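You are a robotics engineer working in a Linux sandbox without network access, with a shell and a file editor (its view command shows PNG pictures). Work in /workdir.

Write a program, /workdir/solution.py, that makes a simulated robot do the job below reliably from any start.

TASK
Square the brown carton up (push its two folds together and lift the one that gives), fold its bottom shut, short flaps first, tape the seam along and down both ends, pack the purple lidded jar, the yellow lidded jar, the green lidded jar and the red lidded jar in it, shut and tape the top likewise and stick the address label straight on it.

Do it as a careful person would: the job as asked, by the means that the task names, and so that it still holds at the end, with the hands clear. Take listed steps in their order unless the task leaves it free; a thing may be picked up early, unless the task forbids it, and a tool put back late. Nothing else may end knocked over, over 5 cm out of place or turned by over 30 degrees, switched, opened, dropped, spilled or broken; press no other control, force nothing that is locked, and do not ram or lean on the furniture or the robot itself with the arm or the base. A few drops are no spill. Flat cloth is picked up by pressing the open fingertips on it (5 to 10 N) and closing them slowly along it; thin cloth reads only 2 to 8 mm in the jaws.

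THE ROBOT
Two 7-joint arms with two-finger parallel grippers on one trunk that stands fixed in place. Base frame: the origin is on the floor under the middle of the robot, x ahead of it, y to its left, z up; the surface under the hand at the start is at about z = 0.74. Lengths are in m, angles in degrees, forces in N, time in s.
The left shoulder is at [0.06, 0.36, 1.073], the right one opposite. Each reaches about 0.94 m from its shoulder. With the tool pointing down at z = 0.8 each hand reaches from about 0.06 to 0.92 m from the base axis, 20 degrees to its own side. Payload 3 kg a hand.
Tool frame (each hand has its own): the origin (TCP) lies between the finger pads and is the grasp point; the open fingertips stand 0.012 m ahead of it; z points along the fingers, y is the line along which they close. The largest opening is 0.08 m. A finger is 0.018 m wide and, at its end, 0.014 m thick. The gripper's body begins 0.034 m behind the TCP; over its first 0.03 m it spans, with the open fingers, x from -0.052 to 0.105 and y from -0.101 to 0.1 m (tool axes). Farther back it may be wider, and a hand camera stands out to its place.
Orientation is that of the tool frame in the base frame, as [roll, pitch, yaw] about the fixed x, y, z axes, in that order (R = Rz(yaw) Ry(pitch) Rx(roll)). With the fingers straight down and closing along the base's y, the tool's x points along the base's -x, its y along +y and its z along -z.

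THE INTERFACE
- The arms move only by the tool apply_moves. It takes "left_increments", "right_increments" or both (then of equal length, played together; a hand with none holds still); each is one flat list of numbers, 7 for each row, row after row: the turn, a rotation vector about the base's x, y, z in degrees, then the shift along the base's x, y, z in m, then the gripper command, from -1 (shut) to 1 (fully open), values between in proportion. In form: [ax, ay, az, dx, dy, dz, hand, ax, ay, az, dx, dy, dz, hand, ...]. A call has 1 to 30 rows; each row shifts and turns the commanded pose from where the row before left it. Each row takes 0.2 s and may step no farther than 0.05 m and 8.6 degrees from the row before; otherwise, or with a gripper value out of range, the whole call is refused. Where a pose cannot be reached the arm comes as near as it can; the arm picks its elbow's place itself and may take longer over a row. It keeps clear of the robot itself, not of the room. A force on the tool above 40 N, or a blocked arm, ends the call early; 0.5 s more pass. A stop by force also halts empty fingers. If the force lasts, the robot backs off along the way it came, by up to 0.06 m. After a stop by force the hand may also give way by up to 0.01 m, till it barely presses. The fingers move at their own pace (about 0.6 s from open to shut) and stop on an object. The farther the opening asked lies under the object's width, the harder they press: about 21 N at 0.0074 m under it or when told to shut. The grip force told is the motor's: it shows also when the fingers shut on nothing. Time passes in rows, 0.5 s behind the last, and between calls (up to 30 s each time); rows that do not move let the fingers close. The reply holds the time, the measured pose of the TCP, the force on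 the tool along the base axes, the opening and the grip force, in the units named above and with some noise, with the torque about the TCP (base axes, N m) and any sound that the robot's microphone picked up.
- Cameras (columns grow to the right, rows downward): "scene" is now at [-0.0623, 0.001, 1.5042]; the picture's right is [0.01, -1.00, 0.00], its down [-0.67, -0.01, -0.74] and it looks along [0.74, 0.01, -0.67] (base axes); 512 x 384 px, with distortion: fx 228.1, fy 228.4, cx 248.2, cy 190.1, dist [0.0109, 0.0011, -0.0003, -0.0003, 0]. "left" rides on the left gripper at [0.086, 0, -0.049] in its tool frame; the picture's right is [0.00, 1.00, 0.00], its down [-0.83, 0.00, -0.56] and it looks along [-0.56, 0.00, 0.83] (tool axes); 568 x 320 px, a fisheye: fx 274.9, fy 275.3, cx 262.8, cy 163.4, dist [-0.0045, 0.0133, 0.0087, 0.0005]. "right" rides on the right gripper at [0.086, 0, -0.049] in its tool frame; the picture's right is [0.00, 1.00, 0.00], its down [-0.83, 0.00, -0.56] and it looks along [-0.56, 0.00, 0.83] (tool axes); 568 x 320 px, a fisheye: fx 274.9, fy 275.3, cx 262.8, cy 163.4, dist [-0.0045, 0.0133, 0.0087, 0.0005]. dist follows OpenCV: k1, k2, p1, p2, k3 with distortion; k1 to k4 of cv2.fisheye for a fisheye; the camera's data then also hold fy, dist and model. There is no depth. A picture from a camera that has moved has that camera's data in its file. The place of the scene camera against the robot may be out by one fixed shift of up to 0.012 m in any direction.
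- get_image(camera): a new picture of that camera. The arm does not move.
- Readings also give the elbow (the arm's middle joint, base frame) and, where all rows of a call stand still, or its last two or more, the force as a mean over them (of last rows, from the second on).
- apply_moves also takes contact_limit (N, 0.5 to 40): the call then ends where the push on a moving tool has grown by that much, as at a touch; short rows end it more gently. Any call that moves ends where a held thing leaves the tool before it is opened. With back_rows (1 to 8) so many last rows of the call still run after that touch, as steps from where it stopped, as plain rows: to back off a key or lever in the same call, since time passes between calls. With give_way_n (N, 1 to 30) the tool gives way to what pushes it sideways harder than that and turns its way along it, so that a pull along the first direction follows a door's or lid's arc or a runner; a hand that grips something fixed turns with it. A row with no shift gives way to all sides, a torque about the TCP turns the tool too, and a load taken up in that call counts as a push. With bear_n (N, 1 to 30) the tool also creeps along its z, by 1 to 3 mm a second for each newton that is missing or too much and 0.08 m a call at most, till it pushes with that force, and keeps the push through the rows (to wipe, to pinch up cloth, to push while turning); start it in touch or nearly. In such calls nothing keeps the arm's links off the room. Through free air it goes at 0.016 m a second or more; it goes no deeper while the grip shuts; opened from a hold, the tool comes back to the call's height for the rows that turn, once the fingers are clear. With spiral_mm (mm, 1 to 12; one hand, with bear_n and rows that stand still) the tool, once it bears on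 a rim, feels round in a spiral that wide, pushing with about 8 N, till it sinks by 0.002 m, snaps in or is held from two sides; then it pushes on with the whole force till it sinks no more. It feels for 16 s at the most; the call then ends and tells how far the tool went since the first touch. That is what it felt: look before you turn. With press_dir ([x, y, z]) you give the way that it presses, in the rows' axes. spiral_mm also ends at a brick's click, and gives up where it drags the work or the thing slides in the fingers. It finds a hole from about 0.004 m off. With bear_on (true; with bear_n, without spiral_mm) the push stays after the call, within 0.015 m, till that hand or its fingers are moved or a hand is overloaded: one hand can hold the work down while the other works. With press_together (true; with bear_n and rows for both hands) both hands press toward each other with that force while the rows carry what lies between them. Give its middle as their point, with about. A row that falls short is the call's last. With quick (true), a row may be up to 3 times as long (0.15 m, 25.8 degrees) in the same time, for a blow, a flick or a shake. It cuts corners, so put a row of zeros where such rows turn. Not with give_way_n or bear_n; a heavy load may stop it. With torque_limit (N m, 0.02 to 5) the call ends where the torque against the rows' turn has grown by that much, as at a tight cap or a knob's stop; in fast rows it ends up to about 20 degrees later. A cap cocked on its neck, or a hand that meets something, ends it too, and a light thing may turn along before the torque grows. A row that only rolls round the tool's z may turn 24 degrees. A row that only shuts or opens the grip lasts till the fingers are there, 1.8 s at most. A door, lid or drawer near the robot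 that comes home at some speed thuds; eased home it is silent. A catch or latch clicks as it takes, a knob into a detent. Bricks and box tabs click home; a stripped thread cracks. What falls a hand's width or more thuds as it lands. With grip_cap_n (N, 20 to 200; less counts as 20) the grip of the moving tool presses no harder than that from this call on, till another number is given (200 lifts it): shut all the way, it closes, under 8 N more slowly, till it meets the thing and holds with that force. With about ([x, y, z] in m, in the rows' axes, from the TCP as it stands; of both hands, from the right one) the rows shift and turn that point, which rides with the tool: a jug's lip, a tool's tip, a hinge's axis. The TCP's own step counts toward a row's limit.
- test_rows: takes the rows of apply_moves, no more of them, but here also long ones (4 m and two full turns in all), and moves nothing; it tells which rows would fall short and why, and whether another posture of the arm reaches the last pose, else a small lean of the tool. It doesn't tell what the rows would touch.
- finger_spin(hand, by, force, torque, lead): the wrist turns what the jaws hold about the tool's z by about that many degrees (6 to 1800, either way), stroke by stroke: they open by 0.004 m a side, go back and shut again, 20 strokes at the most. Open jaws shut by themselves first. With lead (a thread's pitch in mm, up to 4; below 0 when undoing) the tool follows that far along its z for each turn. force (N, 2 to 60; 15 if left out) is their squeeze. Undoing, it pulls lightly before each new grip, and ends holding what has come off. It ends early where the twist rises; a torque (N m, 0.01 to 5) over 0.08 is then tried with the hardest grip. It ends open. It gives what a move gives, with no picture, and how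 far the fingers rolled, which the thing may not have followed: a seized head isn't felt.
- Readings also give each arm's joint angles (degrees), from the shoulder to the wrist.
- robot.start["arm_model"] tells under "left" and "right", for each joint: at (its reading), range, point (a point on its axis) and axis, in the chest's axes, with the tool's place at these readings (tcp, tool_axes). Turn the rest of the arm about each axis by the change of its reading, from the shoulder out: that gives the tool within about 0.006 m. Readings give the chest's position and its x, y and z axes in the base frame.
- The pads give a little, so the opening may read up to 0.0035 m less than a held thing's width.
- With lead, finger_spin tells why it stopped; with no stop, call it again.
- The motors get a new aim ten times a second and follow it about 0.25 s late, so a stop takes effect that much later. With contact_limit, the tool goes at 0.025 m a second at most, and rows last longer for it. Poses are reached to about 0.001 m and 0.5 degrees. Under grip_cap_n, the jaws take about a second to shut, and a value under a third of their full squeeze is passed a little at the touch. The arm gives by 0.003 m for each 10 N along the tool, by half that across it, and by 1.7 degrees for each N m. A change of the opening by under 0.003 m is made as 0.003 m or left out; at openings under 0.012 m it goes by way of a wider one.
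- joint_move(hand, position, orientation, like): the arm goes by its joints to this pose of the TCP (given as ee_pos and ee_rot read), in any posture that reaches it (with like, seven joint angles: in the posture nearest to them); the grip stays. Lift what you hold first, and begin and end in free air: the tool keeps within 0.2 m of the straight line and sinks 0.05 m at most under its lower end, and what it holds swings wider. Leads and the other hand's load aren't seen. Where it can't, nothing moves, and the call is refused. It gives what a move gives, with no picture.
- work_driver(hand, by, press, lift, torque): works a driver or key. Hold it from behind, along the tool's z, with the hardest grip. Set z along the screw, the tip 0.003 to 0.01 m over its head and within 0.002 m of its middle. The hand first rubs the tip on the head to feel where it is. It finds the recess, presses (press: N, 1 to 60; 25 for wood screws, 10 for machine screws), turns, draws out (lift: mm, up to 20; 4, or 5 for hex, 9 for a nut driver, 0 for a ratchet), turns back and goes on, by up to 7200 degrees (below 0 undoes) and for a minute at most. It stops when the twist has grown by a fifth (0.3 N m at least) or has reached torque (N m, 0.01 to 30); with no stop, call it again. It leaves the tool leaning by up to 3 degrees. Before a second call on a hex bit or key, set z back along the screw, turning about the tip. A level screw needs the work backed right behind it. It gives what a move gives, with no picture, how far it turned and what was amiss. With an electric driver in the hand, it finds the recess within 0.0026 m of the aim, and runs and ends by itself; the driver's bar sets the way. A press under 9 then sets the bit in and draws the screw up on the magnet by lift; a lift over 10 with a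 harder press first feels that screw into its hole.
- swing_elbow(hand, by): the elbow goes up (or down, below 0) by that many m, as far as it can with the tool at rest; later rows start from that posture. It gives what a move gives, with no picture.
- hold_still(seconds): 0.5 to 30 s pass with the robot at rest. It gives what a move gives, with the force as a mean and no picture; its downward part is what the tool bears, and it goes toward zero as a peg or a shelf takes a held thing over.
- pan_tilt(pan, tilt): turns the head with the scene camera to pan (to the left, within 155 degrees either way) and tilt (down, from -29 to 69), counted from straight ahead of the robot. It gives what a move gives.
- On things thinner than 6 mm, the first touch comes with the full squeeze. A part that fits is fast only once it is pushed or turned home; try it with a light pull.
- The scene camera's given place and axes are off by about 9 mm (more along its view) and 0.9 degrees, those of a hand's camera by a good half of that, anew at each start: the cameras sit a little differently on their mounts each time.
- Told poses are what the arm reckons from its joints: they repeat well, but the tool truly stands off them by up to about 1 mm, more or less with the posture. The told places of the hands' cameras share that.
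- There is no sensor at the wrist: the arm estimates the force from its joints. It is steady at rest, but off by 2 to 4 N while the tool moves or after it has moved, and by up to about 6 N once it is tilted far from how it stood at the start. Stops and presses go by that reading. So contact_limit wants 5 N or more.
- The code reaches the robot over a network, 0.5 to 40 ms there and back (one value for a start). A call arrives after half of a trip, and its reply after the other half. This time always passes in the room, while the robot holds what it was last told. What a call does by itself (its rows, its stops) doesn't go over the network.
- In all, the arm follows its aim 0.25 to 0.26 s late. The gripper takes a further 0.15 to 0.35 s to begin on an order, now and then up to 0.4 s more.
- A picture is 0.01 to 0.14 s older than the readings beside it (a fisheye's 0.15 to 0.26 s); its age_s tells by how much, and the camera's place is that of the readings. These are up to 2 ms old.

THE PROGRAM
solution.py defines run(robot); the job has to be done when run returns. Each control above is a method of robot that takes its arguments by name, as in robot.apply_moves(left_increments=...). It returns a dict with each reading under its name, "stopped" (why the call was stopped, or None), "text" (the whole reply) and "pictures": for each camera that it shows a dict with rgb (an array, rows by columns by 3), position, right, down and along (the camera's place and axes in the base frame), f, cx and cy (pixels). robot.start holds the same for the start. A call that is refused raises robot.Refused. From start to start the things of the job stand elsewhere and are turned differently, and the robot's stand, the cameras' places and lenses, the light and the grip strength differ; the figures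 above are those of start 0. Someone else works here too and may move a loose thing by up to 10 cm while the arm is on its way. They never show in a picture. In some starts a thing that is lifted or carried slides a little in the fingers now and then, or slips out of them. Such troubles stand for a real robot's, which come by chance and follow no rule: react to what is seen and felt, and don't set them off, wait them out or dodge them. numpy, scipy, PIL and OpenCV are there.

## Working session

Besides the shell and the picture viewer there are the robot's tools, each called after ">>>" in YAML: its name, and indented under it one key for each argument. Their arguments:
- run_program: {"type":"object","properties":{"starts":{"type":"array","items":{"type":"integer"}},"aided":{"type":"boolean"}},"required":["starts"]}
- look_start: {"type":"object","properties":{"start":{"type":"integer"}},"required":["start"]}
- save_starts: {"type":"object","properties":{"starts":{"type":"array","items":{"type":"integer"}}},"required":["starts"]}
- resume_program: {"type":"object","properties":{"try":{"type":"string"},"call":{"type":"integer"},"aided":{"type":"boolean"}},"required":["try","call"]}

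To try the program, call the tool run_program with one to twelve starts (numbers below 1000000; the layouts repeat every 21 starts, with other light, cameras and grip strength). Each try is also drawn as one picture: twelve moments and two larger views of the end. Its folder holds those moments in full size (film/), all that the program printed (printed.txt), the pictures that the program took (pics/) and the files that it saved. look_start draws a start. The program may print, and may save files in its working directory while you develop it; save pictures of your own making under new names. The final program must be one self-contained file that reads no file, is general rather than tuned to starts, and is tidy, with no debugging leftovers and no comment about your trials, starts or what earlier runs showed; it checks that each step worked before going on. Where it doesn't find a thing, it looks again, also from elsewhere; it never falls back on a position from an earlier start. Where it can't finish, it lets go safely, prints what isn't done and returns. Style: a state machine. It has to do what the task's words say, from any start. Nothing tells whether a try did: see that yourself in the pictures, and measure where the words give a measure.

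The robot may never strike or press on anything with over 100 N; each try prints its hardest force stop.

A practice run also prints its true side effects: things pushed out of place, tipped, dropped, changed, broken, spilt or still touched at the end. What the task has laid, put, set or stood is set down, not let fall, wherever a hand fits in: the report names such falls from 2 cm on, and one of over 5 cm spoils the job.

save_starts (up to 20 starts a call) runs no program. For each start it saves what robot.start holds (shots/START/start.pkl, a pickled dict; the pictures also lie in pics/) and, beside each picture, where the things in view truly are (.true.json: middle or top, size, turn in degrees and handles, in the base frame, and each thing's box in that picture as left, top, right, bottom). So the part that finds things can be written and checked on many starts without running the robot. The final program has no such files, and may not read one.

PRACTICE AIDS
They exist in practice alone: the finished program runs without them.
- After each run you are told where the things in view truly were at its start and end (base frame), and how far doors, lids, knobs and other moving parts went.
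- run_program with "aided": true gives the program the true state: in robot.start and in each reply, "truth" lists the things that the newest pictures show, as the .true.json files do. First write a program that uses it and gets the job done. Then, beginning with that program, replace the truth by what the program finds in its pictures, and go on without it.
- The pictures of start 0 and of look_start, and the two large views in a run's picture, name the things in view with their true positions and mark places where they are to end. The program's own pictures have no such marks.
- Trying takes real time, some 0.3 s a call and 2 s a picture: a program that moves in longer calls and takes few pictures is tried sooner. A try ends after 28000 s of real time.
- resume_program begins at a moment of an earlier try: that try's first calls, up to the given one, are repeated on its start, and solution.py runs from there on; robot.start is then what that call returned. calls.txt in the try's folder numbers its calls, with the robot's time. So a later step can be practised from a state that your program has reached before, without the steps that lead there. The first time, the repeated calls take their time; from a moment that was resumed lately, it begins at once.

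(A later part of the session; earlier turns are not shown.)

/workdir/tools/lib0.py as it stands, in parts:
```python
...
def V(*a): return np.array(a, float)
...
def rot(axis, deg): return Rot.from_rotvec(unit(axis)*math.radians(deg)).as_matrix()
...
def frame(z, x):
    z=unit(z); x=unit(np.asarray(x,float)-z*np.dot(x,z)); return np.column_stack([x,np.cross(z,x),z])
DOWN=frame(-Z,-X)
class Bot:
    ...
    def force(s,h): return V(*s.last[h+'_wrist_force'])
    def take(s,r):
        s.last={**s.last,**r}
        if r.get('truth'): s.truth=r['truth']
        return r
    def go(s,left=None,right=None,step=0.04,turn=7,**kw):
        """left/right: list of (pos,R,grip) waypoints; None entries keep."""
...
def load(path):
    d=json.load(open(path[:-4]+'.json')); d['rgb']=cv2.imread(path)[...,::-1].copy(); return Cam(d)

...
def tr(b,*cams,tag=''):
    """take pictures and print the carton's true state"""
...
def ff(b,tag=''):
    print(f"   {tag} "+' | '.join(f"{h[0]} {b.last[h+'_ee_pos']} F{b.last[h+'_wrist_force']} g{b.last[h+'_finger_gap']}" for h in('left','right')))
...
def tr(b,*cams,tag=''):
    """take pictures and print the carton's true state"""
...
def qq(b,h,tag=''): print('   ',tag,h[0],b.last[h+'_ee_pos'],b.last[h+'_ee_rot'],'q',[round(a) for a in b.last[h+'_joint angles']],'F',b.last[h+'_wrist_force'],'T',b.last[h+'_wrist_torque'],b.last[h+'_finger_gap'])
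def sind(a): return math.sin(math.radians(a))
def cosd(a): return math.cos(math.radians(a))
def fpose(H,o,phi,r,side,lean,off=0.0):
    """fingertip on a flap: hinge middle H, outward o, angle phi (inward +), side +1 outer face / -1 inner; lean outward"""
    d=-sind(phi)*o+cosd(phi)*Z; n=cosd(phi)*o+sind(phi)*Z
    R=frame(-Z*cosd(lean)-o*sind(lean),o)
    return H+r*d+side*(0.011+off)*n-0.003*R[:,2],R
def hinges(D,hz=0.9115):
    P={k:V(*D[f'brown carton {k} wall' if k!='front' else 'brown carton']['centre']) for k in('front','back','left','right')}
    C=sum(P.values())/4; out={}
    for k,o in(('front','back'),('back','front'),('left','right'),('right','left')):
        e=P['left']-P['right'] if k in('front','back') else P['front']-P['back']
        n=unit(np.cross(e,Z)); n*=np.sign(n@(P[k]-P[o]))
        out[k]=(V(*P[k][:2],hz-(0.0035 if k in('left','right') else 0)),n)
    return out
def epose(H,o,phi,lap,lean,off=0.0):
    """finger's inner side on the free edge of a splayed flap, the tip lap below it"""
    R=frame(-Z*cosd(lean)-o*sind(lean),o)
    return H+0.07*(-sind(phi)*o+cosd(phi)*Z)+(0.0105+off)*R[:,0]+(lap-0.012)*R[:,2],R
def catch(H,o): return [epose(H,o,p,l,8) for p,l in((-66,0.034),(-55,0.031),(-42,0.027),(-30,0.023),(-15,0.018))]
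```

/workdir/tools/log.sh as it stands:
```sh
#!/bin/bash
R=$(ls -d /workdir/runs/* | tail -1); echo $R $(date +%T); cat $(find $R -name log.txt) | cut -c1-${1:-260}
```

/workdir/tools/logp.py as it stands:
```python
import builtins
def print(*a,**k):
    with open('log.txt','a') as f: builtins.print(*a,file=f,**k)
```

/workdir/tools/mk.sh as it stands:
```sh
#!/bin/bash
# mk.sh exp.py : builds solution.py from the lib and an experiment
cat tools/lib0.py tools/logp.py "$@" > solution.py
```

View /workdir/start0/pics/000_scene.png

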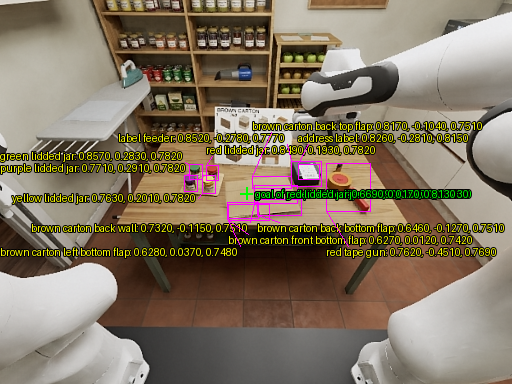

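View /workdir/runs/021_start19/film.png

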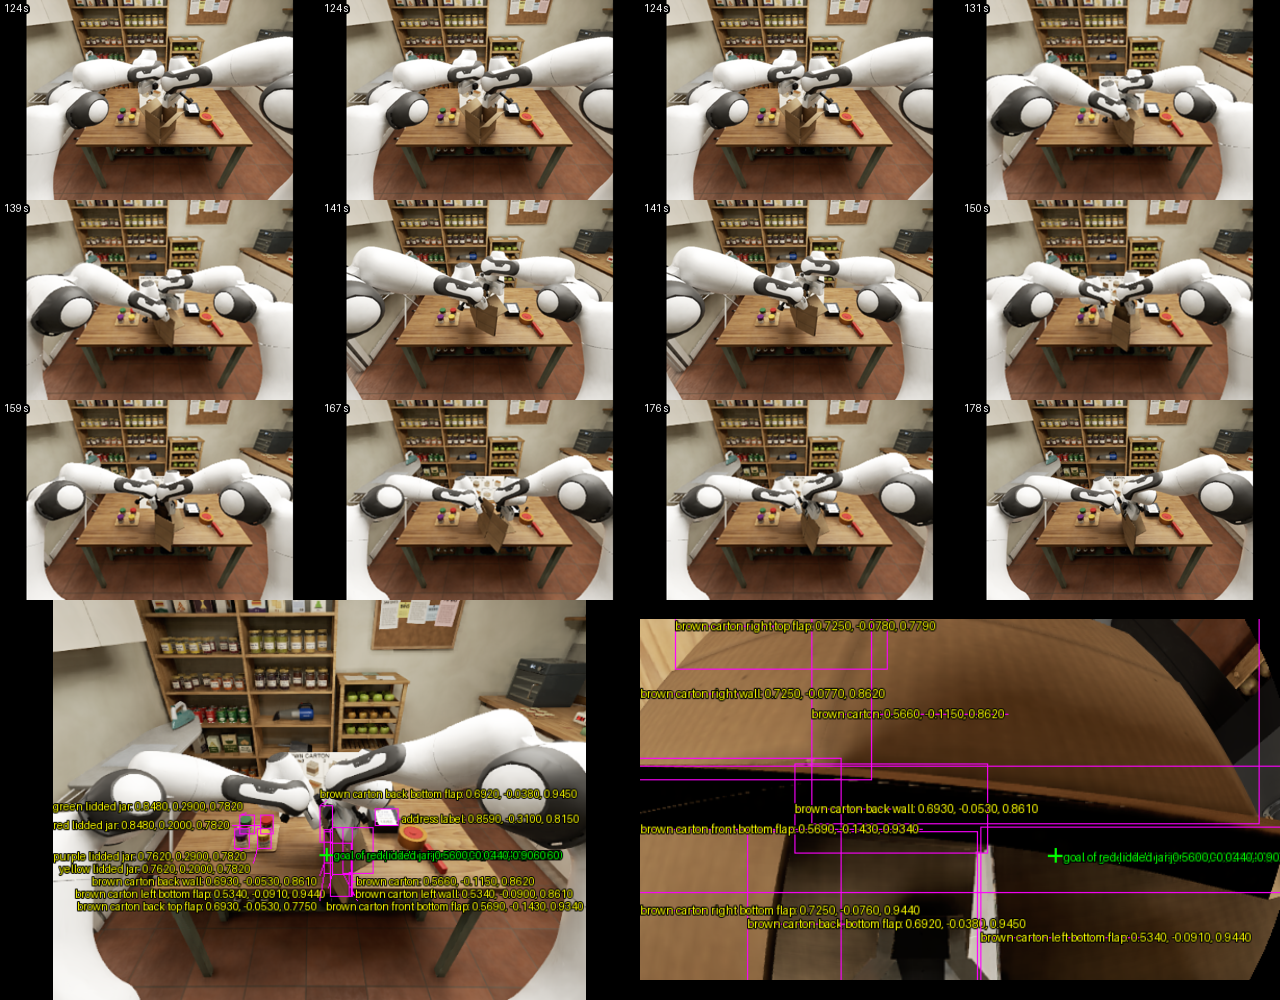

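```bash
cd /workdir; cat runs/021_start19/log.txt | cut -c1-220; cat runs/019_start19/log.txt | cut -c1-220; python3 - <<'E'
import json
d=json.load(open('shots/19/pics/000_scene.true.json'))
for t in d['things']: print(t)
E
```

```text
[] t=124.1 c=[0.611, -0.086, 0.861] yaw=-39.0 tilt=90 in=[0.656, -0.031, 0.906] kbf=-52 ktf=0 kw=96 fbf=-52 ftf=0 lbf=0 lw=84 rbf=0 rw=84
    l [0.6198, -0.0078, 0.9329] F[-2.6, 3.1, 5.0] g0.0 | r [0.7046, -0.0638, 0.9332] F[4.1, -0.7, 3.9] g0.0
[] t=130.8 c=[0.607, -0.08, 0.861] yaw=17.0 tilt=90 in=[0.585, -0.012, 0.906] kbf=-77 kw=161 fbf=-75 lbf=6 ltf=0 lw=19 rbf=6 rtf=0 rw=19
[rest] t=141.3 c=[0.624, -0.095, 0.957] yaw=16.0 tilt=90 in=[0.603, -0.027, 1.002] kbf=-61 kw=140 fbf=-63 lbf=3 ltf=0 lw=40 rbf=4 rtf=0 rw=40
   0.05 l [0.6796, 0.1047, 1.0305] F[0.8, -0.3, -0.3] g0.0 | r [0.673, -0.0729, 0.9616] F[-0.6, -0.6, -0.7] g0.08
[] t=145.5 c=[0.575, -0.084, 0.861] yaw=-8.0 tilt=90 in=[0.584, -0.013, 0.906] kbf=-52 ktf=1 kw=123 fbf=-52 lbf=1 lw=57 rbf=1 rtf=0 rw=57
   0.035 l [0.6797, 0.1047, 1.0305] F[0.9, -0.2, -0.4] g0.0 | r [0.6733, -0.0728, 0.9469] F[-1.3, -0.3, -0.4] g0.08
[] t=146.5 c=[0.575, -0.084, 0.861] yaw=-8.0 tilt=90 in=[0.584, -0.013, 0.906] kbf=-52 ktf=1 kw=123 fbf=-52 lbf=1 lw=57 rbf=1 rtf=0 rw=57
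   0.02 l [0.679, 0.1046, 1.0311] F[1.2, -0.3, -0.5] g0.0 | r [0.6753, -0.0723, 0.9451] F[-2.2, -0.3, 20.2] g0.08
[] t=147.4 c=[0.576, -0.083, 0.862] yaw=-8.0 tilt=90 in=[0.586, -0.013, 0.907] kbf=-52 ktf=2 kw=123 fbf=-52 lbf=1 lw=57 rbf=2 rtf=0 rw=57
   0.009 l [0.6785, 0.1047, 1.0313] F[1.0, -0.1, -0.6] g0.0 | r [0.6784, -0.0726, 0.9444] F[-2.3, -3.9, 37.1] g0.08
[] t=148.3 c=[0.58, -0.084, 0.865] yaw=-8.0 tilt=89 in=[0.591, -0.014, 0.911] kbf=-52 ktf=4 kw=123 fbf=-52 lbf=1 lw=57 rbf=6 rtf=0 rw=57
    l [0.6814, 0.0954, 0.9186] F[-1.9, 6.0, 2.6] g0.0 | r [0.6785, -0.0739, 0.9444] F[-1.6, -6.5, 37.4] g0.08
    l [0.6829, 0.0875, 0.9326] F[-0.5, 2.1, 1.1] g0.0 | r [0.6785, -0.0732, 0.9443] F[-0.7, -4.1, 36.6] g0.08
    l [0.6863, 0.0782, 0.9466] F[0.8, -0.5, -0.5] g0.0 | r [0.6785, -0.0727, 0.9444] F[-1.4, -4.0, 38.1] g0.08
    l [0.6898, 0.0676, 0.9597] F[0.0, 2.8, 0.3] g0.0 | r [0.6789, -0.0731, 0.9443] F[0.7, -3.9, 36.6] g0.08
    l [0.6937, 0.0525, 0.9721] F[-0.6, 1.9, -1.4] g0.0 | r [0.6792, -0.0734, 0.9443] F[1.6, -3.7, 35.9] g0.08
[] t=156.1 c=[0.58, -0.091, 0.865] yaw=-4.0 tilt=88 in=[0.587, -0.021, 0.912] kbf=-20 ktf=3 kw=127 fbf=-52 lbf=1 lw=53 rbf=8 rtf=0 rw=53
   0 l [0.6979, 0.0366, 0.9698] F[0.2, 2.9, 0.7] g0.0 | r [0.679, -0.0735, 0.9443] F[0.3, -4.9, 36.1] g0.08
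[] t=157.7 c=[0.58, -0.093, 0.865] yaw=-3.0 tilt=88 in=[0.586, -0.023, 0.912] kbf=-9 ktf=3 kw=128 fbf=-52 lbf=1 lw=52 rbf=8 rtf=0 rw=52
   12 l [0.701, 0.026, 0.9679] F[-0.3, 3.4, 0.0] g0.0 | r [0.6797, -0.0742, 0.9442] F[1.9, -4.9, 35.6] g0.08
[] t=158.6 c=[0.58, -0.1, 0.866] yaw=1.0 tilt=88 in=[0.582, -0.03, 0.913] kbf=-6 ktf=2 kw=132 fbf=-52 lbf=1 lw=48 rbf=8 rtf=0 rw=48
   24 l [0.7032, 0.0163, 0.9652] F[-0.3, 3.9, 1.4] g0.0 | r [0.6797, -0.0742, 0.9442] F[1.7, -5.2, 36.2] g0.08
[] t=159.6 c=[0.581, -0.111, 0.865] yaw=8.0 tilt=87 in=[0.574, -0.042, 0.914] kbf=-5 ktf=2 kw=139 fbf=-52 lbf=1 lw=41 rbf=8 rtf=0 rw=41
   36 l [0.7068, 0.0073, 0.9607] F[-2.1, 3.4, -1.0] g0.0 | r [0.6796, -0.075, 0.9443] F[1.7, -5.7, 36.9] g0.08
[] t=160.5 c=[0.584, -0.124, 0.865] yaw=15.0 tilt=86 in=[0.568, -0.057, 0.914] kbf=-6 ktf=2 kw=146 fbf=-52 lbf=1 lw=34 rbf=9 rtf=0 rw=34
   50 l [0.7085, -0.0006, 0.9521] F[-0.7, 5.1, -0.8] g0.0 | r [0.6805, -0.0758, 0.9442] F[2.7, -7.5, 36.1] g0.08
[] t=161.4 c=[0.588, -0.134, 0.865] yaw=22.0 tilt=86 in=[0.564, -0.07, 0.915] kbf=-7 ktf=1 kw=153 fbf=-52 lbf=0 lw=27 rbf=9 rtf=0 rw=27
   65 l [0.7098, -0.0063, 0.9428] F[-3.6, 10.4, 0.8] g0.0 | r [0.6819, -0.0784, 0.944] F[5.5, -10.7, 35.4] g0.08
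[] t=162.4 c=[0.589, -0.138, 0.865] yaw=23.0 tilt=85 in=[0.565, -0.075, 0.915] kbf=-8 ktf=0 kw=155 fbf=-52 lbf=-5 lw=25 rbf=9 rtf=0 rw=25
   80 l [0.7117, -0.0098, 0.9316] F[-5.1, 10.8, -0.6] g0.0 | r [0.6823, -0.0798, 0.944] F[5.3, -13.2, 36.2] g0.08
[] t=163.3 c=[0.59, -0.141, 0.864] yaw=24.0 tilt=85 in=[0.564, -0.078, 0.914] kbf=-8 ktf=0 kw=157 fbf=-52 lbf=-9 lw=23 rbf=9 rtf=0 rw=23
   90 l [0.7129, -0.0123, 0.9293] F[-6.5, 14.4, 8.8] g0.0 | r [0.6825, -0.0811, 0.9438] F[6.6, -14.2, 34.3] g0.08
[] t=164.3 c=[0.591, -0.143, 0.864] yaw=25.0 tilt=86 in=[0.564, -0.081, 0.914] kbf=-8 ktf=-2 kw=158 fbf=-52 lbf=-11 lw=22 rbf=9 rtf=0 rw=22
[] t=165.8 c=[0.576, -0.137, 0.86] yaw=18.0 tilt=79 in=[0.558, -0.077, 0.918] kbf=-35 ktf=-1 kw=164 fbf=-52 lbf=0 lw=16 rbf=2 rtf=0 rw=16
    l [0.7133, -0.0171, 0.9266] F[2.6, -0.3, 1.8] g0.0 | r [0.6433, -0.1643, 0.9181] F[-2.7, -3.3, 2.7] g0.0
    l [0.713, -0.0173, 0.9262] F[2.4, -0.8, 2.3] g0.0 | r [0.6414, -0.1572, 0.9325] F[-1.6, -0.9, 0.2] g0.0
    l [0.7127, -0.0175, 0.926] F[2.0, -1.1, 2.1] g0.0 | r [0.6389, -0.1472, 0.9472] F[-1.5, -1.0, -1.3] g0.0
    l [0.7127, -0.0176, 0.926] F[2.0, -1.1, 2.1] g0.0 | r [0.6357, -0.1371, 0.9597] F[-0.9, -0.6, -3.0] g0.0
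    l [0.7128, -0.0176, 0.926] F[2.0, -1.1, 2.0] g0.0 | r [0.632, -0.121, 0.9722] F[-1.8, -0.5, -1.4] g0.0
[] t=171.9 c=[0.575, -0.133, 0.861] yaw=17.0 tilt=80 in=[0.558, -0.073, 0.917] kbf=-34 ktf=-1 kw=164 fbf=-52 lbf=0 lw=16 rbf=1 rtf=0 rw=16
   0 l [0.7127, -0.0176, 0.926] F[2.4, -0.9, 1.8] g0.0 | r [0.6274, -0.1051, 0.9695] F[-1.0, -0.8, -1.7] g0.0
[] t=173.1 c=[0.575, -0.134, 0.861] yaw=17.0 tilt=80 in=[0.558, -0.073, 0.918] kbf=-35 ktf=-1 kw=164 fbf=-52 lbf=0 lw=16 rbf=1 rtf=0 rw=16
   24 l [0.7126, -0.0175, 0.9259] F[1.9, -0.7, 2.0] g0.0 | r [0.6218, -0.0849, 0.9651] F[-1.2, -0.9, -2.0] g0.0
[] t=174.2 c=[0.571, -0.128, 0.861] yaw=13.0 tilt=81 in=[0.557, -0.066, 0.916] kbf=-35 ktf=-1 kw=164 fbf=-52 lbf=0 lw=16 rbf=1 rtf=0 rw=16
   36 l [0.7126, -0.0173, 0.9258] F[1.6, -0.5, 3.0] g0.0 | r [0.619, -0.0754, 0.9613] F[-1.5, -0.4, -1.7] g0.0
[] t=175.2 c=[0.567, -0.123, 0.86] yaw=10.0 tilt=81 in=[0.557, -0.06, 0.915] kbf=-35 ktf=-1 kw=164 fbf=-52 lbf=0 lw=16 rbf=1 rtf=0 rw=16
   50 l [0.7131, -0.0157, 0.9246] F[1.0, 3.5, 0.2] g0.0 | r [0.6186, -0.0687, 0.957] F[-1.1, -3.0, 3.0] g0.0
[] t=176.1 c=[0.563, -0.114, 0.861] yaw=6.0 tilt=84 in=[0.556, -0.047, 0.912] kbf=-33 ktf=-1 kw=164 fbf=-52 lbf=0 lw=16 rbf=1 rtf=0 rw=16
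   65 l [0.7144, -0.0125, 0.922] F[2.2, 10.1, -2.4] g0.0 | r [0.6192, -0.0633, 0.9532] F[0.3, -8.8, 15.1] g0.0
[] t=177.0 c=[0.562, -0.107, 0.861] yaw=5.0 tilt=89 in=[0.555, -0.037, 0.908] kbf=-27 ktf=-1 kw=166 fbf=-52 lbf=1 lw=14 rbf=1 rtf=0 rw=14
   80 l [0.7146, -0.0105, 0.9227] F[3.0, 12.9, -4.5] g0.0 | r [0.62, -0.0609, 0.9491] F[-0.9, -14.7, 26.0] g0.0
[] t=178.0 c=[0.566, -0.115, 0.862] yaw=5.0 tilt=90 in=[0.56, -0.044, 0.906] kbf=-24 ktf=0 kw=160 fbf=-52 lbf=1 lw=20 rbf=1 rtf=0 rw=20
[] t=124.1 c=[0.611, -0.086, 0.861] yaw=-39.0 tilt=90 in=[0.656, -0.031, 0.906] kbf=-52 ktf=0 kw=96 fbf=-52 ftf=0 lbf=0 lw=84 rbf=0 rw=84
     l [0.5729, 0.0393, 1.0266] [179.7, 15.0, 135.1] q [28, 6, 4, 122, 4, 37, -16] F [0.2, 0.6, -0.7] T [-0.03, 0.03, -0.02] 0.0
     r [0.7498, -0.1095, 1.0261] [-179.8, 15.1, -44.7] q [6, 45, 17, 60, 2, 83, -116] F [-1.4, 1.2, -2.3] T [-0.06, -0.32, -0.09] 0.0
     l [0.5727, 0.0392, 0.9667] [179.7, 15.0, 135.0] q [27, 11, 4, 125, 5, 29, -17] F [1.5, 0.4, 0.0] T [-0.1, 0.28, 0.05] 0.0
     r [0.7504, -0.1106, 0.9661] [-179.7, 15.1, -44.9] q [6, 46, 17, 66, 1, 76, -117] F [-1.1, 0.0, -1.8] T [-0.07, -0.15, -0.05] 0.0
[] t=128.7 c=[0.611, -0.086, 0.861] yaw=-39.0 tilt=90 in=[0.656, -0.031, 0.906] kbf=-52 kw=96 fbf=-52 lbf=0 ltf=0 lw=84 rbf=0 rtf=0 rw=84
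   20 l [0.5918, 0.0216, 0.9659] F[-3.6, 2.7, 0.9] g0.0 | r [0.7319, -0.0929, 0.9662] F[1.8, -2.3, -1.3] g0.0
[] t=129.8 c=[0.611, -0.087, 0.861] yaw=-39.0 tilt=90 in=[0.657, -0.031, 0.906] kbf=-52 kw=96 fbf=-52 lbf=23 ltf=0 lw=84 rbf=22 rtf=0 rw=84
   45 l [0.6056, 0.0073, 0.9559] F[-2.0, 3.5, 0.0] g0.0 | r [0.7189, -0.0792, 0.9553] F[3.0, -3.2, -1.4] g0.0
[] t=130.8 c=[0.611, -0.086, 0.861] yaw=-39.0 tilt=90 in=[0.656, -0.031, 0.906] kbf=-52 kw=96 fbf=-52 lbf=48 ltf=0 lw=84 rbf=45 rtf=0 rw=84
   70 l [0.6149, -0.0026, 0.9394] F[-3.1, 3.2, 3.3] g0.0 | r [0.7087, -0.0693, 0.9395] F[1.7, -2.7, 0.3] g0.0
[] t=131.7 c=[0.61, -0.086, 0.861] yaw=-39.0 tilt=90 in=[0.655, -0.03, 0.906] kbf=-52 kw=96 fbf=-52 lbf=70 ltf=0 lw=84 rbf=68 rtf=0 rw=84
   90 l [0.6178, -0.0046, 0.9297] F[-5.3, 5.5, 11.6] g0.0 | r [0.7066, -0.0666, 0.929] F[0.5, -3.0, 7.1] g0.0
[] t=132.6 c=[0.611, -0.086, 0.861] yaw=-39.0 tilt=90 in=[0.656, -0.03, 0.906] kbf=-52 kw=96 fbf=-52 lbf=81 ltf=0 lw=84 rbf=81 rtf=0 rw=84
[rest] t=142.3 c=[0.611, -0.087, 0.861] yaw=-39.0 tilt=90 in=[0.656, -0.03, 0.906] kbf=-52 kw=96 fbf=-52 lbf=47 ltf=0 lw=84 rbf=47 rtf=0 rw=84
   70 l [0.6153, -0.0029, 0.9394] F[-2.2, 1.3, 1.9] g0.0 | r [0.7074, -0.0681, 0.9392] F[-0.2, 0.1, 0.2] g0.0
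[] t=143.2 c=[0.61, -0.085, 0.861] yaw=-39.0 tilt=90 in=[0.655, -0.029, 0.906] kbf=-52 kw=96 fbf=-52 lbf=70 ltf=0 lw=84 rbf=69 rtf=0 rw=84
   90 l [0.6179, -0.0046, 0.9302] F[-5.2, 4.1, 12.5] g0.0 | r [0.7055, -0.0649, 0.9291] F[-1.0, -1.0, 10.3] g0.0
[] t=144.7 c=[0.61, -0.085, 0.861] yaw=-39.0 tilt=90 in=[0.655, -0.029, 0.906] kbf=-52 kw=96 fbf=-52 lbf=80 ltf=0 lw=84 rbf=80 rtf=0 rw=84
   105 l [0.619, -0.0032, 0.9294] F[-2.4, 5.7, 28.8] g0.0 | r [0.7064, -0.0641, 0.9286] F[-5.3, -0.3, 27.1] g0.0
[] t=145.4 c=[0.612, -0.084, 0.861] yaw=-39.0 tilt=90 in=[0.656, -0.028, 0.906] kbf=-52 kw=96 fbf=-52 lbf=81 ltf=0 lw=84 rbf=81 rtf=0 rw=84
STOP stopped in row 1 (right hand): the force on the tool passed its limit at 47 N (the readings are from after the stop); the commanded pose is now the measured one
   118 l [0.6213, -0.0027, 0.9293] F[1.6, 0.9, 3.0] g0.0 | r [0.7089, -0.0635, 0.9283] F[-3.0, -0.1, 3.9] g0.0089
[] t=146.3 c=[0.613, -0.085, 0.861] yaw=-40.0 tilt=90 in=[0.659, -0.03, 0.906] kbf=-52 kw=95 fbf=-52 lbf=82 ltf=0 lw=85 rbf=82 rtf=0 rw=85
   130 l [0.6137, 0.0014, 0.8953] F[1.7, -1.4, 4.7] g0.0 | r [0.7099, -0.0703, 0.8946] F[-5.0, 2.2, 4.7] g0.0
[] t=147.6 c=[0.614, -0.088, 0.861] yaw=-39.0 tilt=90 in=[0.66, -0.032, 0.906] kbf=-59 kw=93 fbf=-58 lbf=134 ltf=0 lw=87 rbf=133 rtf=0 rw=87
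[rest] t=158.5 c=[0.614, -0.087, 0.861] yaw=-39.0 tilt=90 in=[0.66, -0.032, 0.906] kbf=-52 kw=93 fbf=-52 lbf=80 ltf=0 lw=87 rbf=80 rtf=0 rw=87
{'name': 'brown carton', 'centre': [0.75, 0.02, 0.742], 'size': [0.19, 0.101, 0.004], 'yaw': -90.0, 'tilt': 0, 'foot_top_z': [0.74, 0.743]}
{'name': 'purple lidded jar', 'centre': [0.762, 0.29, 0.782], 'size': [0.052, 0.052, 0.064], 'yaw': -98.0, 'tilt': 0, 'foot_top_z': [0.75, 0.814], 'box': [174, 219, 188, 238]}
{'name': 'brown carton inside', 'top': [0.705, 0.02, 0.813], 'size': [0.178, 0.128], 'yaw': -90.0}
{'name': 'yellow lidded jar', 'centre': [0.762, 0.2, 0.782], 'size': [0.052, 0.052, 0.064], 'yaw': -80.0, 'tilt': 0, 'foot_top_z': [0.75, 0.814], 'box': [196, 219, 209, 238]}
{'name': 'green lidded jar', 'centre': [0.848, 0.29, 0.782], 'size': [0.052, 0.052, 0.064], 'yaw': -85.0, 'tilt': 0, 'foot_top_z': [0.75, 0.814], 'box': [179, 206, 193, 225]}
{'name': 'red lidded jar', 'centre': [0.848, 0.2, 0.782], 'size': [0.052, 0.052, 0.064], 'yaw': -102.0, 'tilt': 0, 'foot_top_z': [0.75, 0.814], 'box': [199, 206, 211, 224]}
{'name': 'address label', 'centre': [0.859, -0.31, 0.815], 'size': [0.076, 0.114, 0.0], 'yaw': -90.0, 'tilt': 0, 'foot_top_z': [0.814, 0.816], 'box': [308, 200, 331, 216]}
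{'name': 'brown carton back bottom flap', 'centre': [0.664, -0.12, 0.751], 'handles': [[0.636, -0.151, 0.751]], 'moves': 'turns', 'axis': [0.0, -1.0, 0.0], 'pivot': [0.699, -0.12, 0.751], 'now': 0.0, 'shut_open': [90.0, 0.0], 'box': [256, 244, 305, 258]}
{'name': 'brown carton back wall', 'centre': [0.75, -0.12, 0.751], 'moves': 'turns', 'axis': [-1.0, 0.0, 0.0], 'pivot': [0.75, -0.215, 0.749], 'now': 178.0, 'shut_open': [90.0, 0.0], 'box': [256, 227, 302, 245]}
{'name': 'brown carton front bottom flap', 'centre': [0.664, 0.02, 0.742], 'handles': [[0.636, 0.051, 0.742]], 'moves': 'turns', 'axis': [0.0, 1.0, 0.0], 'pivot': [0.699, 0.02, 0.742], 'now': 0.0, 'shut_open': [90.0, 0.0], 'box': [221, 246, 269, 260]}
{'name': 'brown carton left bottom flap', 'centre': [0.668, 0.045, 0.748], 'handles': [[0.64, 0.023, 0.749]], 'moves': 'turns', 'axis': [0.0, -1.0, 0.03], 'pivot': [0.703, 0.045, 0.748], 'now': 0.0, 'shut_open': [90.0, 0.0], 'box': [221, 243, 256, 258]}
{'name': 'parcel board', 'centre': [0.805, 0.245, 0.745], 'size': [0.19, 0.17, 0.01], 'yaw': -90.0, 'tilt': 0, 'foot_top_z': [0.74, 0.75], 'box': [169, 215, 218, 243]}
```

```bash
cd /workdir; cat > exp/e16.py <<'E'
def run(robot):
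    b=Bot(robot); b.grip={'left':-1,'right':-1}
    D=tr(b,'left','right','scene'); H=hinges(D)
    def both(l,r,phis,rad,side,lean,off=0,**kw):
        b.go(left=[fpose(*H[l],p,rad,side,lean,off)+(-1,) for p in phis],right=[fpose(*H[r],p,rad,side,lean,off)+(-1,) for p in phis],**kw)
    def up(h,dz): return (b.cmd[h][0]+dz*Z,)
    Hb,ob=H['back']; Hf,of=H['front']; C=(Hb+Hf)/2
    e=epose(Hb,ob,-66,0.034,8,0.012); R=frame(-Z*cosd(3)-of*sind(3),of); P=C+0.04*of
    b.go(left=[(V(0.66,0.14,1.04),rot(Z,-90)@DOWN),(V(*e[0][:2],1.03),e[1])],right=[(V(0.66,-0.16,1.04),rot(Z,90)@DOWN,1),(P+0.06*Z,R)])
    for h in (0.03,0.009):
        b.go(right=(P+h*Z,R),step=0.008); ff(b,h); tr(b,'right')
    b.go(left=e,step=0.02); qq(b,'left')
    for w in catch(Hb,ob):
        b.go(left=w,step=0.01); ff(b)
    tr(b,'right')
    for ph,r,lean in ((0,0.055,12),(12,0.053,16),(24,0.05,20),(36,0.05,25),(50,0.048,30),(65,0.046,35),(80,0.045,35),(90,0.045,35)):
        res=b.go(left=fpose(Hb,ob,ph,r,1,lean),step=0.008); ff(b,ph); tr(b,'right')
        if res['stopped'] or abs(b.force('left')).max()>22: return
    qq(b,'left')
    e=epose(Hf,of,-66,0.034,8,0.012)
    b.go(right=[(P+0.07*Z,R),(V(*e[0][:2],0.99),e[1],-1)]); D=tr(b,'right','left')
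    b.go(right=e,step=0.02)
    for w in catch(Hf,of):
        b.go(right=w,step=0.01); ff(b)
    tr(b,'left')
    for ph,r,lean in ((0,0.055,12),(24,0.05,18),(36,0.05,22),(50,0.048,26),(65,0.046,30),(80,0.045,30),(90,0.045,30)):
        res=b.go(right=fpose(Hf,of,ph,r,1,lean),step=0.008); ff(b,ph); tr(b,'left')
        if res['stopped'] or abs(b.force('right')).max()>22: return
    b.take(robot.hold_still(seconds=10))
    both('back','front',[96],0.045,1,32,step=0.002); ff(b,96); tr(b,'left')
    both('back','front',[102],0.045,1,32,step=0.002); ff(b,102); tr(b,'left')
    both('back','front',[70,50],0.045,1,30,step=0.02); b.go(left=up('left',0.07),right=up('right',0.07)); tr(b,'left','right','scene',tag='rest')
E
tools/mk.sh exp/e16.py; tail -3 runs/019_start19/calls.txt | cut -c1-200
```

```text
115 158.5 s get_image
116 158.6 s get_image
117 158.6 s get_image
```

>>> resume_program:
  try: "runs/019_start19"
  call: 117
  aided: true

```text
start 19: the program ran to its end; ended at 178 s after 29 calls; force stops 0; side effects: jam carton left bottom is still touched; jam carton back bottom is still touched; jam carton right bottom is still touched; picture: runs/022_start19/film.png
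truly, at the start (base frame, m): brown carton middle [0.75, 0.02, 0.742], turned -90.0 degrees; purple lidded jar middle [0.762, 0.29, 0.782], turned -98.0 degrees; brown carton inside top [0.705, 0.02, 0.813], turned -90.0 degrees; yellow lidded jar middle [0.762, 0.2, 0.782], turned -80.0 degrees; green lidded jar middle [0.848, 0.29, 0.782], turned -85.0 degrees; red lidded jar middle [0.848, 0.2, 0.782], turned -102.0 degrees; address label middle [0.859, -0.31, 0.815], turned -90.0 degrees; brown carton back bottom flap middle [0.664, -0.12, 0.751], turned to 0.0 degrees (shut 90.0, open 0.0); brown carton back wall middle [0.75, -0.12, 0.751], turned to 178.0 degrees (shut 90.0, open 0.0); brown carton front bottom flap middle [0.664, 0.02, 0.742], turned to 0.0 degrees (shut 90.0, open 0.0); brown carton left bottom flap middle [0.668, 0.045, 0.748], turned to 0.0 degrees (shut 90.0, open 0.0); parcel board middle [0.805, 0.245, 0.745], turned -90.0 degrees
truly, at the end (base frame, m): brown carton middle [0.596, -0.108, 0.861], turned -38.0 degrees; purple lidded jar middle [0.762, 0.29, 0.782], turned -98.0 degrees; brown carton inside top [0.64, -0.052, 0.906], turned -38.0 degrees; yellow lidded jar middle [0.762, 0.2, 0.782], turned -80.0 degrees; green lidded jar middle [0.848, 0.29, 0.782], turned -85.0 degrees; red lidded jar middle [0.848, 0.2, 0.782], turned -102.0 degrees; address label middle [0.859, -0.31, 0.815], turned -90.0 degrees; brown carton back bottom flap middle [0.677, -0.014, 0.942], turned to 33.5 degrees (shut 90.0, open 0.0); brown carton right bottom flap middle [0.692, -0.09, 0.906], turned to 93.8 degrees (shut 90.0, open 0.0); brown carton left bottom flap middle [0.593, -0.017, 0.906], turned to 93.5 degrees (shut 90.0, open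 0.0); brown carton front bottom flap middle [0.579, -0.131, 0.934], turned to -52.2 degrees (shut 90.0, open 0.0); brown carton back wall middle [0.689, 0.001, 0.861], turned to 92.7 degrees (shut 90.0, open 0.0); brown carton right wall middle [0.719, -0.113, 0.861], turned to 87.3 degrees (shut 90.0, open 0.0); brown carton left wall middle [0.566, 0.006, 0.861], turned to 87.3 degrees (shut 90.0, open 0.0); brown carton front top flap middle [0.598, -0.106, 0.775], turned to 5.5 degrees (shut 90.0, open 0.0); brown carton back top flap middle [0.69, 0.002, 0.775], turned to -2.1 degrees (shut 90.0, open 0.0)
truly, parts that move: brown carton back bottom flap turns from 90 (shut) to 0 (open) degrees: 0 at the start, -51.9 to 33.5 on the way, 33.5 at the end; brown carton back wall turns from 90 (shut) to 0 (open) degrees: 178 at the start, 92.6 to 178 on the way, 92.7 at the end; brown carton front bottom flap turns from 90 (shut) to 0 (open) degrees: 0 at the start, -52.3 to 0 on the way, -52.2 at the end; brown carton left bottom flap turns from 90 (shut) to 0 (open) degrees: 0 at the start, 0 to 93.5 on the way, 93.5 at the end; brown carton right bottom flap turns from 90 (shut) to 0 (open) degrees: 79.5 at the start, 79.5 to 93.8 on the way, 93.8 at the end; brown carton right wall turns from 90 (shut) to 0 (open) degrees: 87.2 at the start, 87.2 to 87.4 on the way, 87.3 at the end; brown carton left wall turns from 90 (shut) to 0 (open) degrees: 87.2 at the start, 87.2 to 87.4 on the way, 87.3 at the end; brown carton right top flap turns from 90 (shut) to 0 (open) degrees: -0 at the start, -0 to -0 on the way, -0 at the end
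```

```bash
cd /workdir; tools/log.sh 200
```

```text
/workdir/runs/022_start19 21:46:38
[] t=158.6 c=[0.614, -0.087, 0.861] yaw=-39.0 tilt=90 in=[0.66, -0.032, 0.906] kbf=-52 kw=93 fbf=-52 lbf=80 ltf=0 lw=87 rbf=80 rtf=0 rw=87
   0.03 l [0.7625, 0.0827, 1.0296] F[-0.3, -0.9, -1.1] g0.0 | r [0.6367, -0.0649, 0.9416] F[-0.5, -0.4, -0.4] g0.08
[] t=163.2 c=[0.614, -0.087, 0.861] yaw=-39.0 tilt=90 in=[0.66, -0.032, 0.906] kbf=-52 kw=93 fbf=-52 ftf=2 lbf=80 ltf=0 lw=87 rbf=80 rw=87
   0.009 l [0.7625, 0.0827, 1.0295] F[-0.8, -1.0, -0.5] g0.0 | r [0.637, -0.0643, 0.9213] F[-0.8, 1.4, 1.8] g0.08
[] t=164.4 c=[0.614, -0.087, 0.861] yaw=-39.0 tilt=90 in=[0.66, -0.031, 0.906] kbf=-52 kw=93 fbf=-52 ftf=1 lbf=91 ltf=0 lw=87 rbf=91 rw=87
     l [0.7628, 0.0827, 0.9146] [179.9, 7.9, 50.4] q [13, 50, 11, 66, -1, 67, -109] F [0.4, -0.4, 1.1] T [0.17, 0.14, 0.01] 0.0
    l [0.7552, 0.0737, 0.9161] F[0.8, 0.4, -1.1] g0.0 | r [0.6371, -0.0644, 0.9211] F[-0.9, 1.4, 1.2] g0.08
    l [0.7511, 0.0686, 0.9304] F[1.6, 0.0, 0.6] g0.0 | r [0.637, -0.0645, 0.9212] F[-1.1, 1.2, 1.2] g0.08
    l [0.7452, 0.0619, 0.9464] F[1.7, 1.1, 0.0] g0.0 | r [0.637, -0.0646, 0.9212] F[-1.0, 0.6, 0.8] g0.08
    l [0.7377, 0.0532, 0.9595] F[1.3, 0.6, -0.1] g0.0 | r [0.6369, -0.0648, 0.9214] F[-1.6, -0.2, 0.9] g0.08
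    l [0.7273, 0.0398, 0.9718] F[1.5, 2.4, -0.7] g0.0 | r [0.6369, -0.0651, 0.9217] F[-2.4, -0.8, 1.6] g0.08
[] t=170.9 c=[0.615, -0.086, 0.861] yaw=-40.0 tilt=88 in=[0.66, -0.032, 0.909] kbf=-17 kw=93 fbf=-52 ftf=-2 lbf=92 ltf=0 lw=87 rbf=92 rw=87
   0 l [0.7175, 0.0273, 0.9683] F[1.7, 1.1, 0.0] g0.0 | r [0.6367, -0.0651, 0.9216] F[-2.5, -1.2, 1.5] g0.08
[] t=172.0 c=[0.612, -0.091, 0.861] yaw=-38.0 tilt=88 in=[0.655, -0.035, 0.909] kbf=-7 kw=93 fbf=-52 ftf=0 lbf=92 lw=87 rbf=92 rtf=0 rw=87
   12 l [0.7102, 0.0191, 0.968] F[3.0, 0.7, 0.9] g0.0 | r [0.6368, -0.0651, 0.9216] F[-2.8, -0.9, 1.5] g0.08
[] t=173.0 c=[0.611, -0.092, 0.861] yaw=-38.0 tilt=87 in=[0.654, -0.037, 0.909] kbf=6 kw=93 fbf=-52 ftf=0 lbf=93 lw=87 rbf=92 rtf=0 rw=87
   24 l [0.704, 0.0115, 0.9647] F[3.5, 1.9, 2.2] g0.0 | r [0.6367, -0.065, 0.9214] F[-2.7, -0.9, 0.9] g0.08
[] t=173.9 c=[0.61, -0.094, 0.861] yaw=-37.0 tilt=87 in=[0.652, -0.038, 0.909] kbf=19 kw=93 fbf=-52 ftf=2 lbf=93 lw=87 rbf=93 rtf=0 rw=87
   36 l [0.6975, 0.0039, 0.9606] F[2.0, 0.5, 0.8] g0.0 | r [0.6365, -0.0652, 0.9219] F[-2.5, -0.3, 0.0] g0.08
[] t=174.8 c=[0.605, -0.099, 0.861] yaw=-37.0 tilt=88 in=[0.648, -0.043, 0.908] kbf=26 kw=93 fbf=-52 ftf=3 lbf=92 lw=87 rbf=92 rtf=0 rw=87
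   50 l [0.6927, -0.0025, 0.9546] F[3.4, 1.1, 3.6] g0.0 | r [0.6365, -0.0652, 0.9218] F[-2.8, -1.2, 0.7] g0.08
[] t=175.8 c=[0.598, -0.106, 0.861] yaw=-38.0 tilt=90 in=[0.642, -0.049, 0.906] kbf=29 ktf=0 kw=93 fbf=-52 ftf=3 lbf=91 lw=87 rbf=90 rw=87
   65 l [0.6906, -0.0048, 0.9519] F[3.9, 6.4, 15.2] g0.0 | r [0.6357, -0.0663, 0.9206] F[-5.8, -4.5, -0.5] g0.08
[] t=176.7 c=[0.597, -0.107, 0.861] yaw=-38.0 tilt=90 in=[0.641, -0.051, 0.906] kbf=32 ktf=-1 kw=93 fbf=-52 ftf=4 lbf=92 lw=87 rbf=92 rw=87
   80 l [0.6898, -0.0068, 0.9501] F[4.0, 13.5, 31.2] g0.0 | r [0.6347, -0.0674, 0.9191] F[-8.2, -8.4, -2.1] g0.08
[] t=177.8 c=[0.596, -0.108, 0.861] yaw=-38.0 tilt=90 in=[0.64, -0.052, 0.906] kbf=34 ktf=-2 kw=93 fbf=-52 ftf=6 lbf=94 lw=87 rbf=94 rw=87
```

```bash
cd /workdir
cat > exp/e17.py <<'E'
def sq(D):
    H=hinges(D); C=sum(h[0] for h in H.values())/4; of=H['front'][1]; ol=np.cross(of,Z); ol*=np.sign(ol@H['left'][1])
    return {'front':(V(*(C+0.0718*of)[:2],0.9115),of),'back':(V(*(C-0.0718*of)[:2],0.9115),-of),'left':(V(*(C+0.0968*ol)[:2],0.908),ol),'right':(V(*(C-0.0968*ol)[:2],0.908),-ol)}
def run(robot):
    b=Bot(robot); b.grip={'left':-1,'right':-1}
    D=tr(b,'left','right','scene'); H=sq(D)
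    def both(l,r,phis,rad,side,lean,off=0,g=-1,**kw):
        return b.go(left=[fpose(*H[l],p,rad,side,lean,off)+(g,) for p in phis],right=[fpose(*H[r],p,rad,side,lean,off)+(g,) for p in phis],**kw)
    def up(h,dz): return (b.cmd[h][0]+dz*Z,)
    pl=fpose(*H['left'],0,0.057,1,15,0.012); pr=fpose(*H['right'],0,0.057,1,15,0.012)
    b.go(left=[(V(0.66,0.14,1.04),rot(Z,-90)@DOWN,0.5),(pl[0]+0.06*Z,pl[1])],right=[(V(0.66,-0.22,1.04),rot(Z,90)@DOWN,0.5),(pr[0]+0.06*Z,pr[1])])
    both('left','right',[0],0.057,1,15,0.012,0.5,step=0.02)
    for phs,r in (([10,20,33],0.052),([45,58,70],0.05),([82],0.048),([92],0.046),([100],0.045)):
        res=both('left','right',phs,r,1,15,0,0.5,step=0.01); ff(b,phs); tr(b,'left')
        if res['stopped'] or abs(b.force('left')).max()>15: return
    b.take(robot.hold_still(seconds=8))
    both('left','right',[75,50],0.05,1,15,0,0.5,step=0.02); b.go(left=up('left',0.08),right=up('right',0.08)); D=tr(b,'left','right','scene',tag='rest'); H=sq(D)
    Hb,ob=H['back']; Hf,of=H['front']; C=(Hb+Hf)/2
    e=epose(Hb,ob,-66,0.034,8,0.012); R=frame(-Z*cosd(3)-of*sind(3),of); P=C+0.048*of
    b.go(left=[(V(0.66,0.14,1.04),rot(Z,-90)@DOWN,-1),(V(*e[0][:2],1.03),e[1])],right=[(V(0.66,-0.16,1.04),rot(Z,90)@DOWN,1),(P+0.08*Z,R)])
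    for h in (0.03,0.012,0.002):
        b.go(right=(P+h*Z,R),step=0.008); ff(b,h); tr(b,'right')
    b.go(left=e,step=0.02)
    b.go(left=catch(Hb,ob),step=0.01); ff(b); tr(b,'right')
    for ph,r,lean in ((0,0.055,12),(24,0.05,20),(36,0.05,25),(50,0.048,30),(65,0.046,35),(80,0.045,35),(90,0.045,35)):
        res=b.go(left=fpose(Hb,ob,ph,r,1,lean),step=0.008); ff(b,ph); tr(b,'right')
        if res['stopped'] or abs(b.force('left')).max()>22: return
    qq(b,'left')
    e=epose(Hf,of,-66,0.034,8,0.012)
    b.go(right=[(P+0.07*Z+0.02*of,R),(V(*e[0][:2],0.99),e[1],-1)]); D=tr(b,'right','left')
    b.go(right=e,step=0.02)
    b.go(right=catch(Hf,of),step=0.01); ff(b); tr(b,'left')
    for ph,r,lean in ((0,0.055,12),(24,0.05,18),(36,0.05,22),(50,0.048,26),(65,0.046,30),(80,0.045,30),(90,0.045,30)):
        res=b.go(right=fpose(Hf,of,ph,r,1,lean),step=0.008); ff(b,ph); tr(b,'left')
        if res['stopped'] or abs(b.force('right')).max()>22: return
    b.take(robot.hold_still(seconds=10))
    both('back','front',[96],0.045,1,32,step=0.002); ff(b,96); tr(b,'left')
    both('back','front',[102],0.045,1,32,step=0.002); ff(b,102); tr(b,'left')
    both('back','front',[70,50],0.045,1,30,step=0.02); b.go(left=up('left',0.07),right=up('right',0.07)); tr(b,'left','right','scene',tag='rest')
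E
tools/mk.sh exp/e17.py
```

```text
(no output)
```

>>> resume_program:
  try: "runs/018_start19"
  call: 83
  aided: true

```text
start 19: the program ran to its end; ended at 192 s after 75 calls; force stops 0; side effects: none; picture: runs/023_start19/film.png
truly, at the start (base frame, m): brown carton middle [0.75, 0.02, 0.742], turned -90.0 degrees; purple lidded jar middle [0.762, 0.29, 0.782], turned -98.0 degrees; brown carton inside top [0.705, 0.02, 0.813], turned -90.0 degrees; yellow lidded jar middle [0.762, 0.2, 0.782], turned -80.0 degrees; green lidded jar middle [0.848, 0.29, 0.782], turned -85.0 degrees; red lidded jar middle [0.848, 0.2, 0.782], turned -102.0 degrees; address label middle [0.859, -0.31, 0.815], turned -90.0 degrees; brown carton back bottom flap middle [0.664, -0.12, 0.751], turned to 0.0 degrees (shut 90.0, open 0.0); brown carton back wall middle [0.75, -0.12, 0.751], turned to 178.0 degrees (shut 90.0, open 0.0); brown carton front bottom flap middle [0.664, 0.02, 0.742], turned to 0.0 degrees (shut 90.0, open 0.0); brown carton left bottom flap middle [0.668, 0.045, 0.748], turned to 0.0 degrees (shut 90.0, open 0.0); parcel board middle [0.805, 0.245, 0.745], turned -90.0 degrees
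truly, at the end (base frame, m): brown carton middle [0.612, -0.092, 0.861], turned -39.0 degrees; purple lidded jar middle [0.762, 0.29, 0.782], turned -98.0 degrees; yellow lidded jar middle [0.762, 0.2, 0.782], turned -80.0 degrees; green lidded jar middle [0.848, 0.29, 0.782], turned -85.0 degrees; red lidded jar middle [0.848, 0.2, 0.782], turned -102.0 degrees; address label middle [0.859, -0.31, 0.815], turned -90.0 degrees; brown carton back bottom flap middle [0.688, -0.005, 0.934], turned to 52.2 degrees (shut 90.0, open 0.0); brown carton front bottom flap middle [0.63, -0.07, 0.934], turned to 52.2 degrees (shut 90.0, open 0.0); brown carton left bottom flap middle [0.611, 0.0, 0.909], turned to 88.3 degrees (shut 90.0, open 0.0); brown carton right bottom flap middle [0.707, -0.075, 0.909], turned to 88.3 degrees (shut 90.0, open 0.0); brown carton back wall middle [0.706, 0.017, 0.861], turned to 92.0 degrees (shut 90.0, open 0.0); brown carton left wall middle [0.584, 0.023, 0.861], turned to 88.0 degrees (shut 90.0, open 0.0); brown carton back top flap middle [0.705, 0.016, 0.775], turned to 1.5 degrees (shut 90.0, open 0.0); brown carton front top flap middle [0.613, -0.091, 0.775], turned to 1.5 degrees (shut 90.0, open 0.0); brown carton left top flap middle [0.584, 0.023, 0.779], turned to 0.0 degrees (shut 90.0, open 0.0); parcel board middle [0.805, 0.245, 0.745], turned -90.0 degrees
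truly, parts that move: brown carton back bottom flap turns from 90 (shut) to 0 (open) degrees: 0 at the start, -52 to 90.6 on the way, 52.2 at the end; brown carton back wall turns from 90 (shut) to 0 (open) degrees: 178 at the start, 90.9 to 178 on the way, 92 at the end; brown carton front bottom flap turns from 90 (shut) to 0 (open) degrees: 0 at the start, -52.3 to 90.4 on the way, 52.2 at the end; brown carton left bottom flap turns from 90 (shut) to 0 (open) degrees: 0 at the start, 0 to 100.6 on the way, 88.3 at the end; brown carton right bottom flap turns from 90 (shut) to 0 (open) degrees: 0 at the start, 0 to 100 on the way, 88.3 at the end; brown carton right wall turns from 90 (shut) to 0 (open) degrees: 84.5 at the start, 84.5 to 89.1 on the way, 88 at the end; brown carton left wall turns from 90 (shut) to 0 (open) degrees: 84.5 at the start, 84.5 to 89.1 on the way, 88 at the end; brown carton back top flap turns from 90 (shut) to 0 (open) degrees: 0.3 at the start, 0 to 3.6 on the way, 1.5 at the end
```

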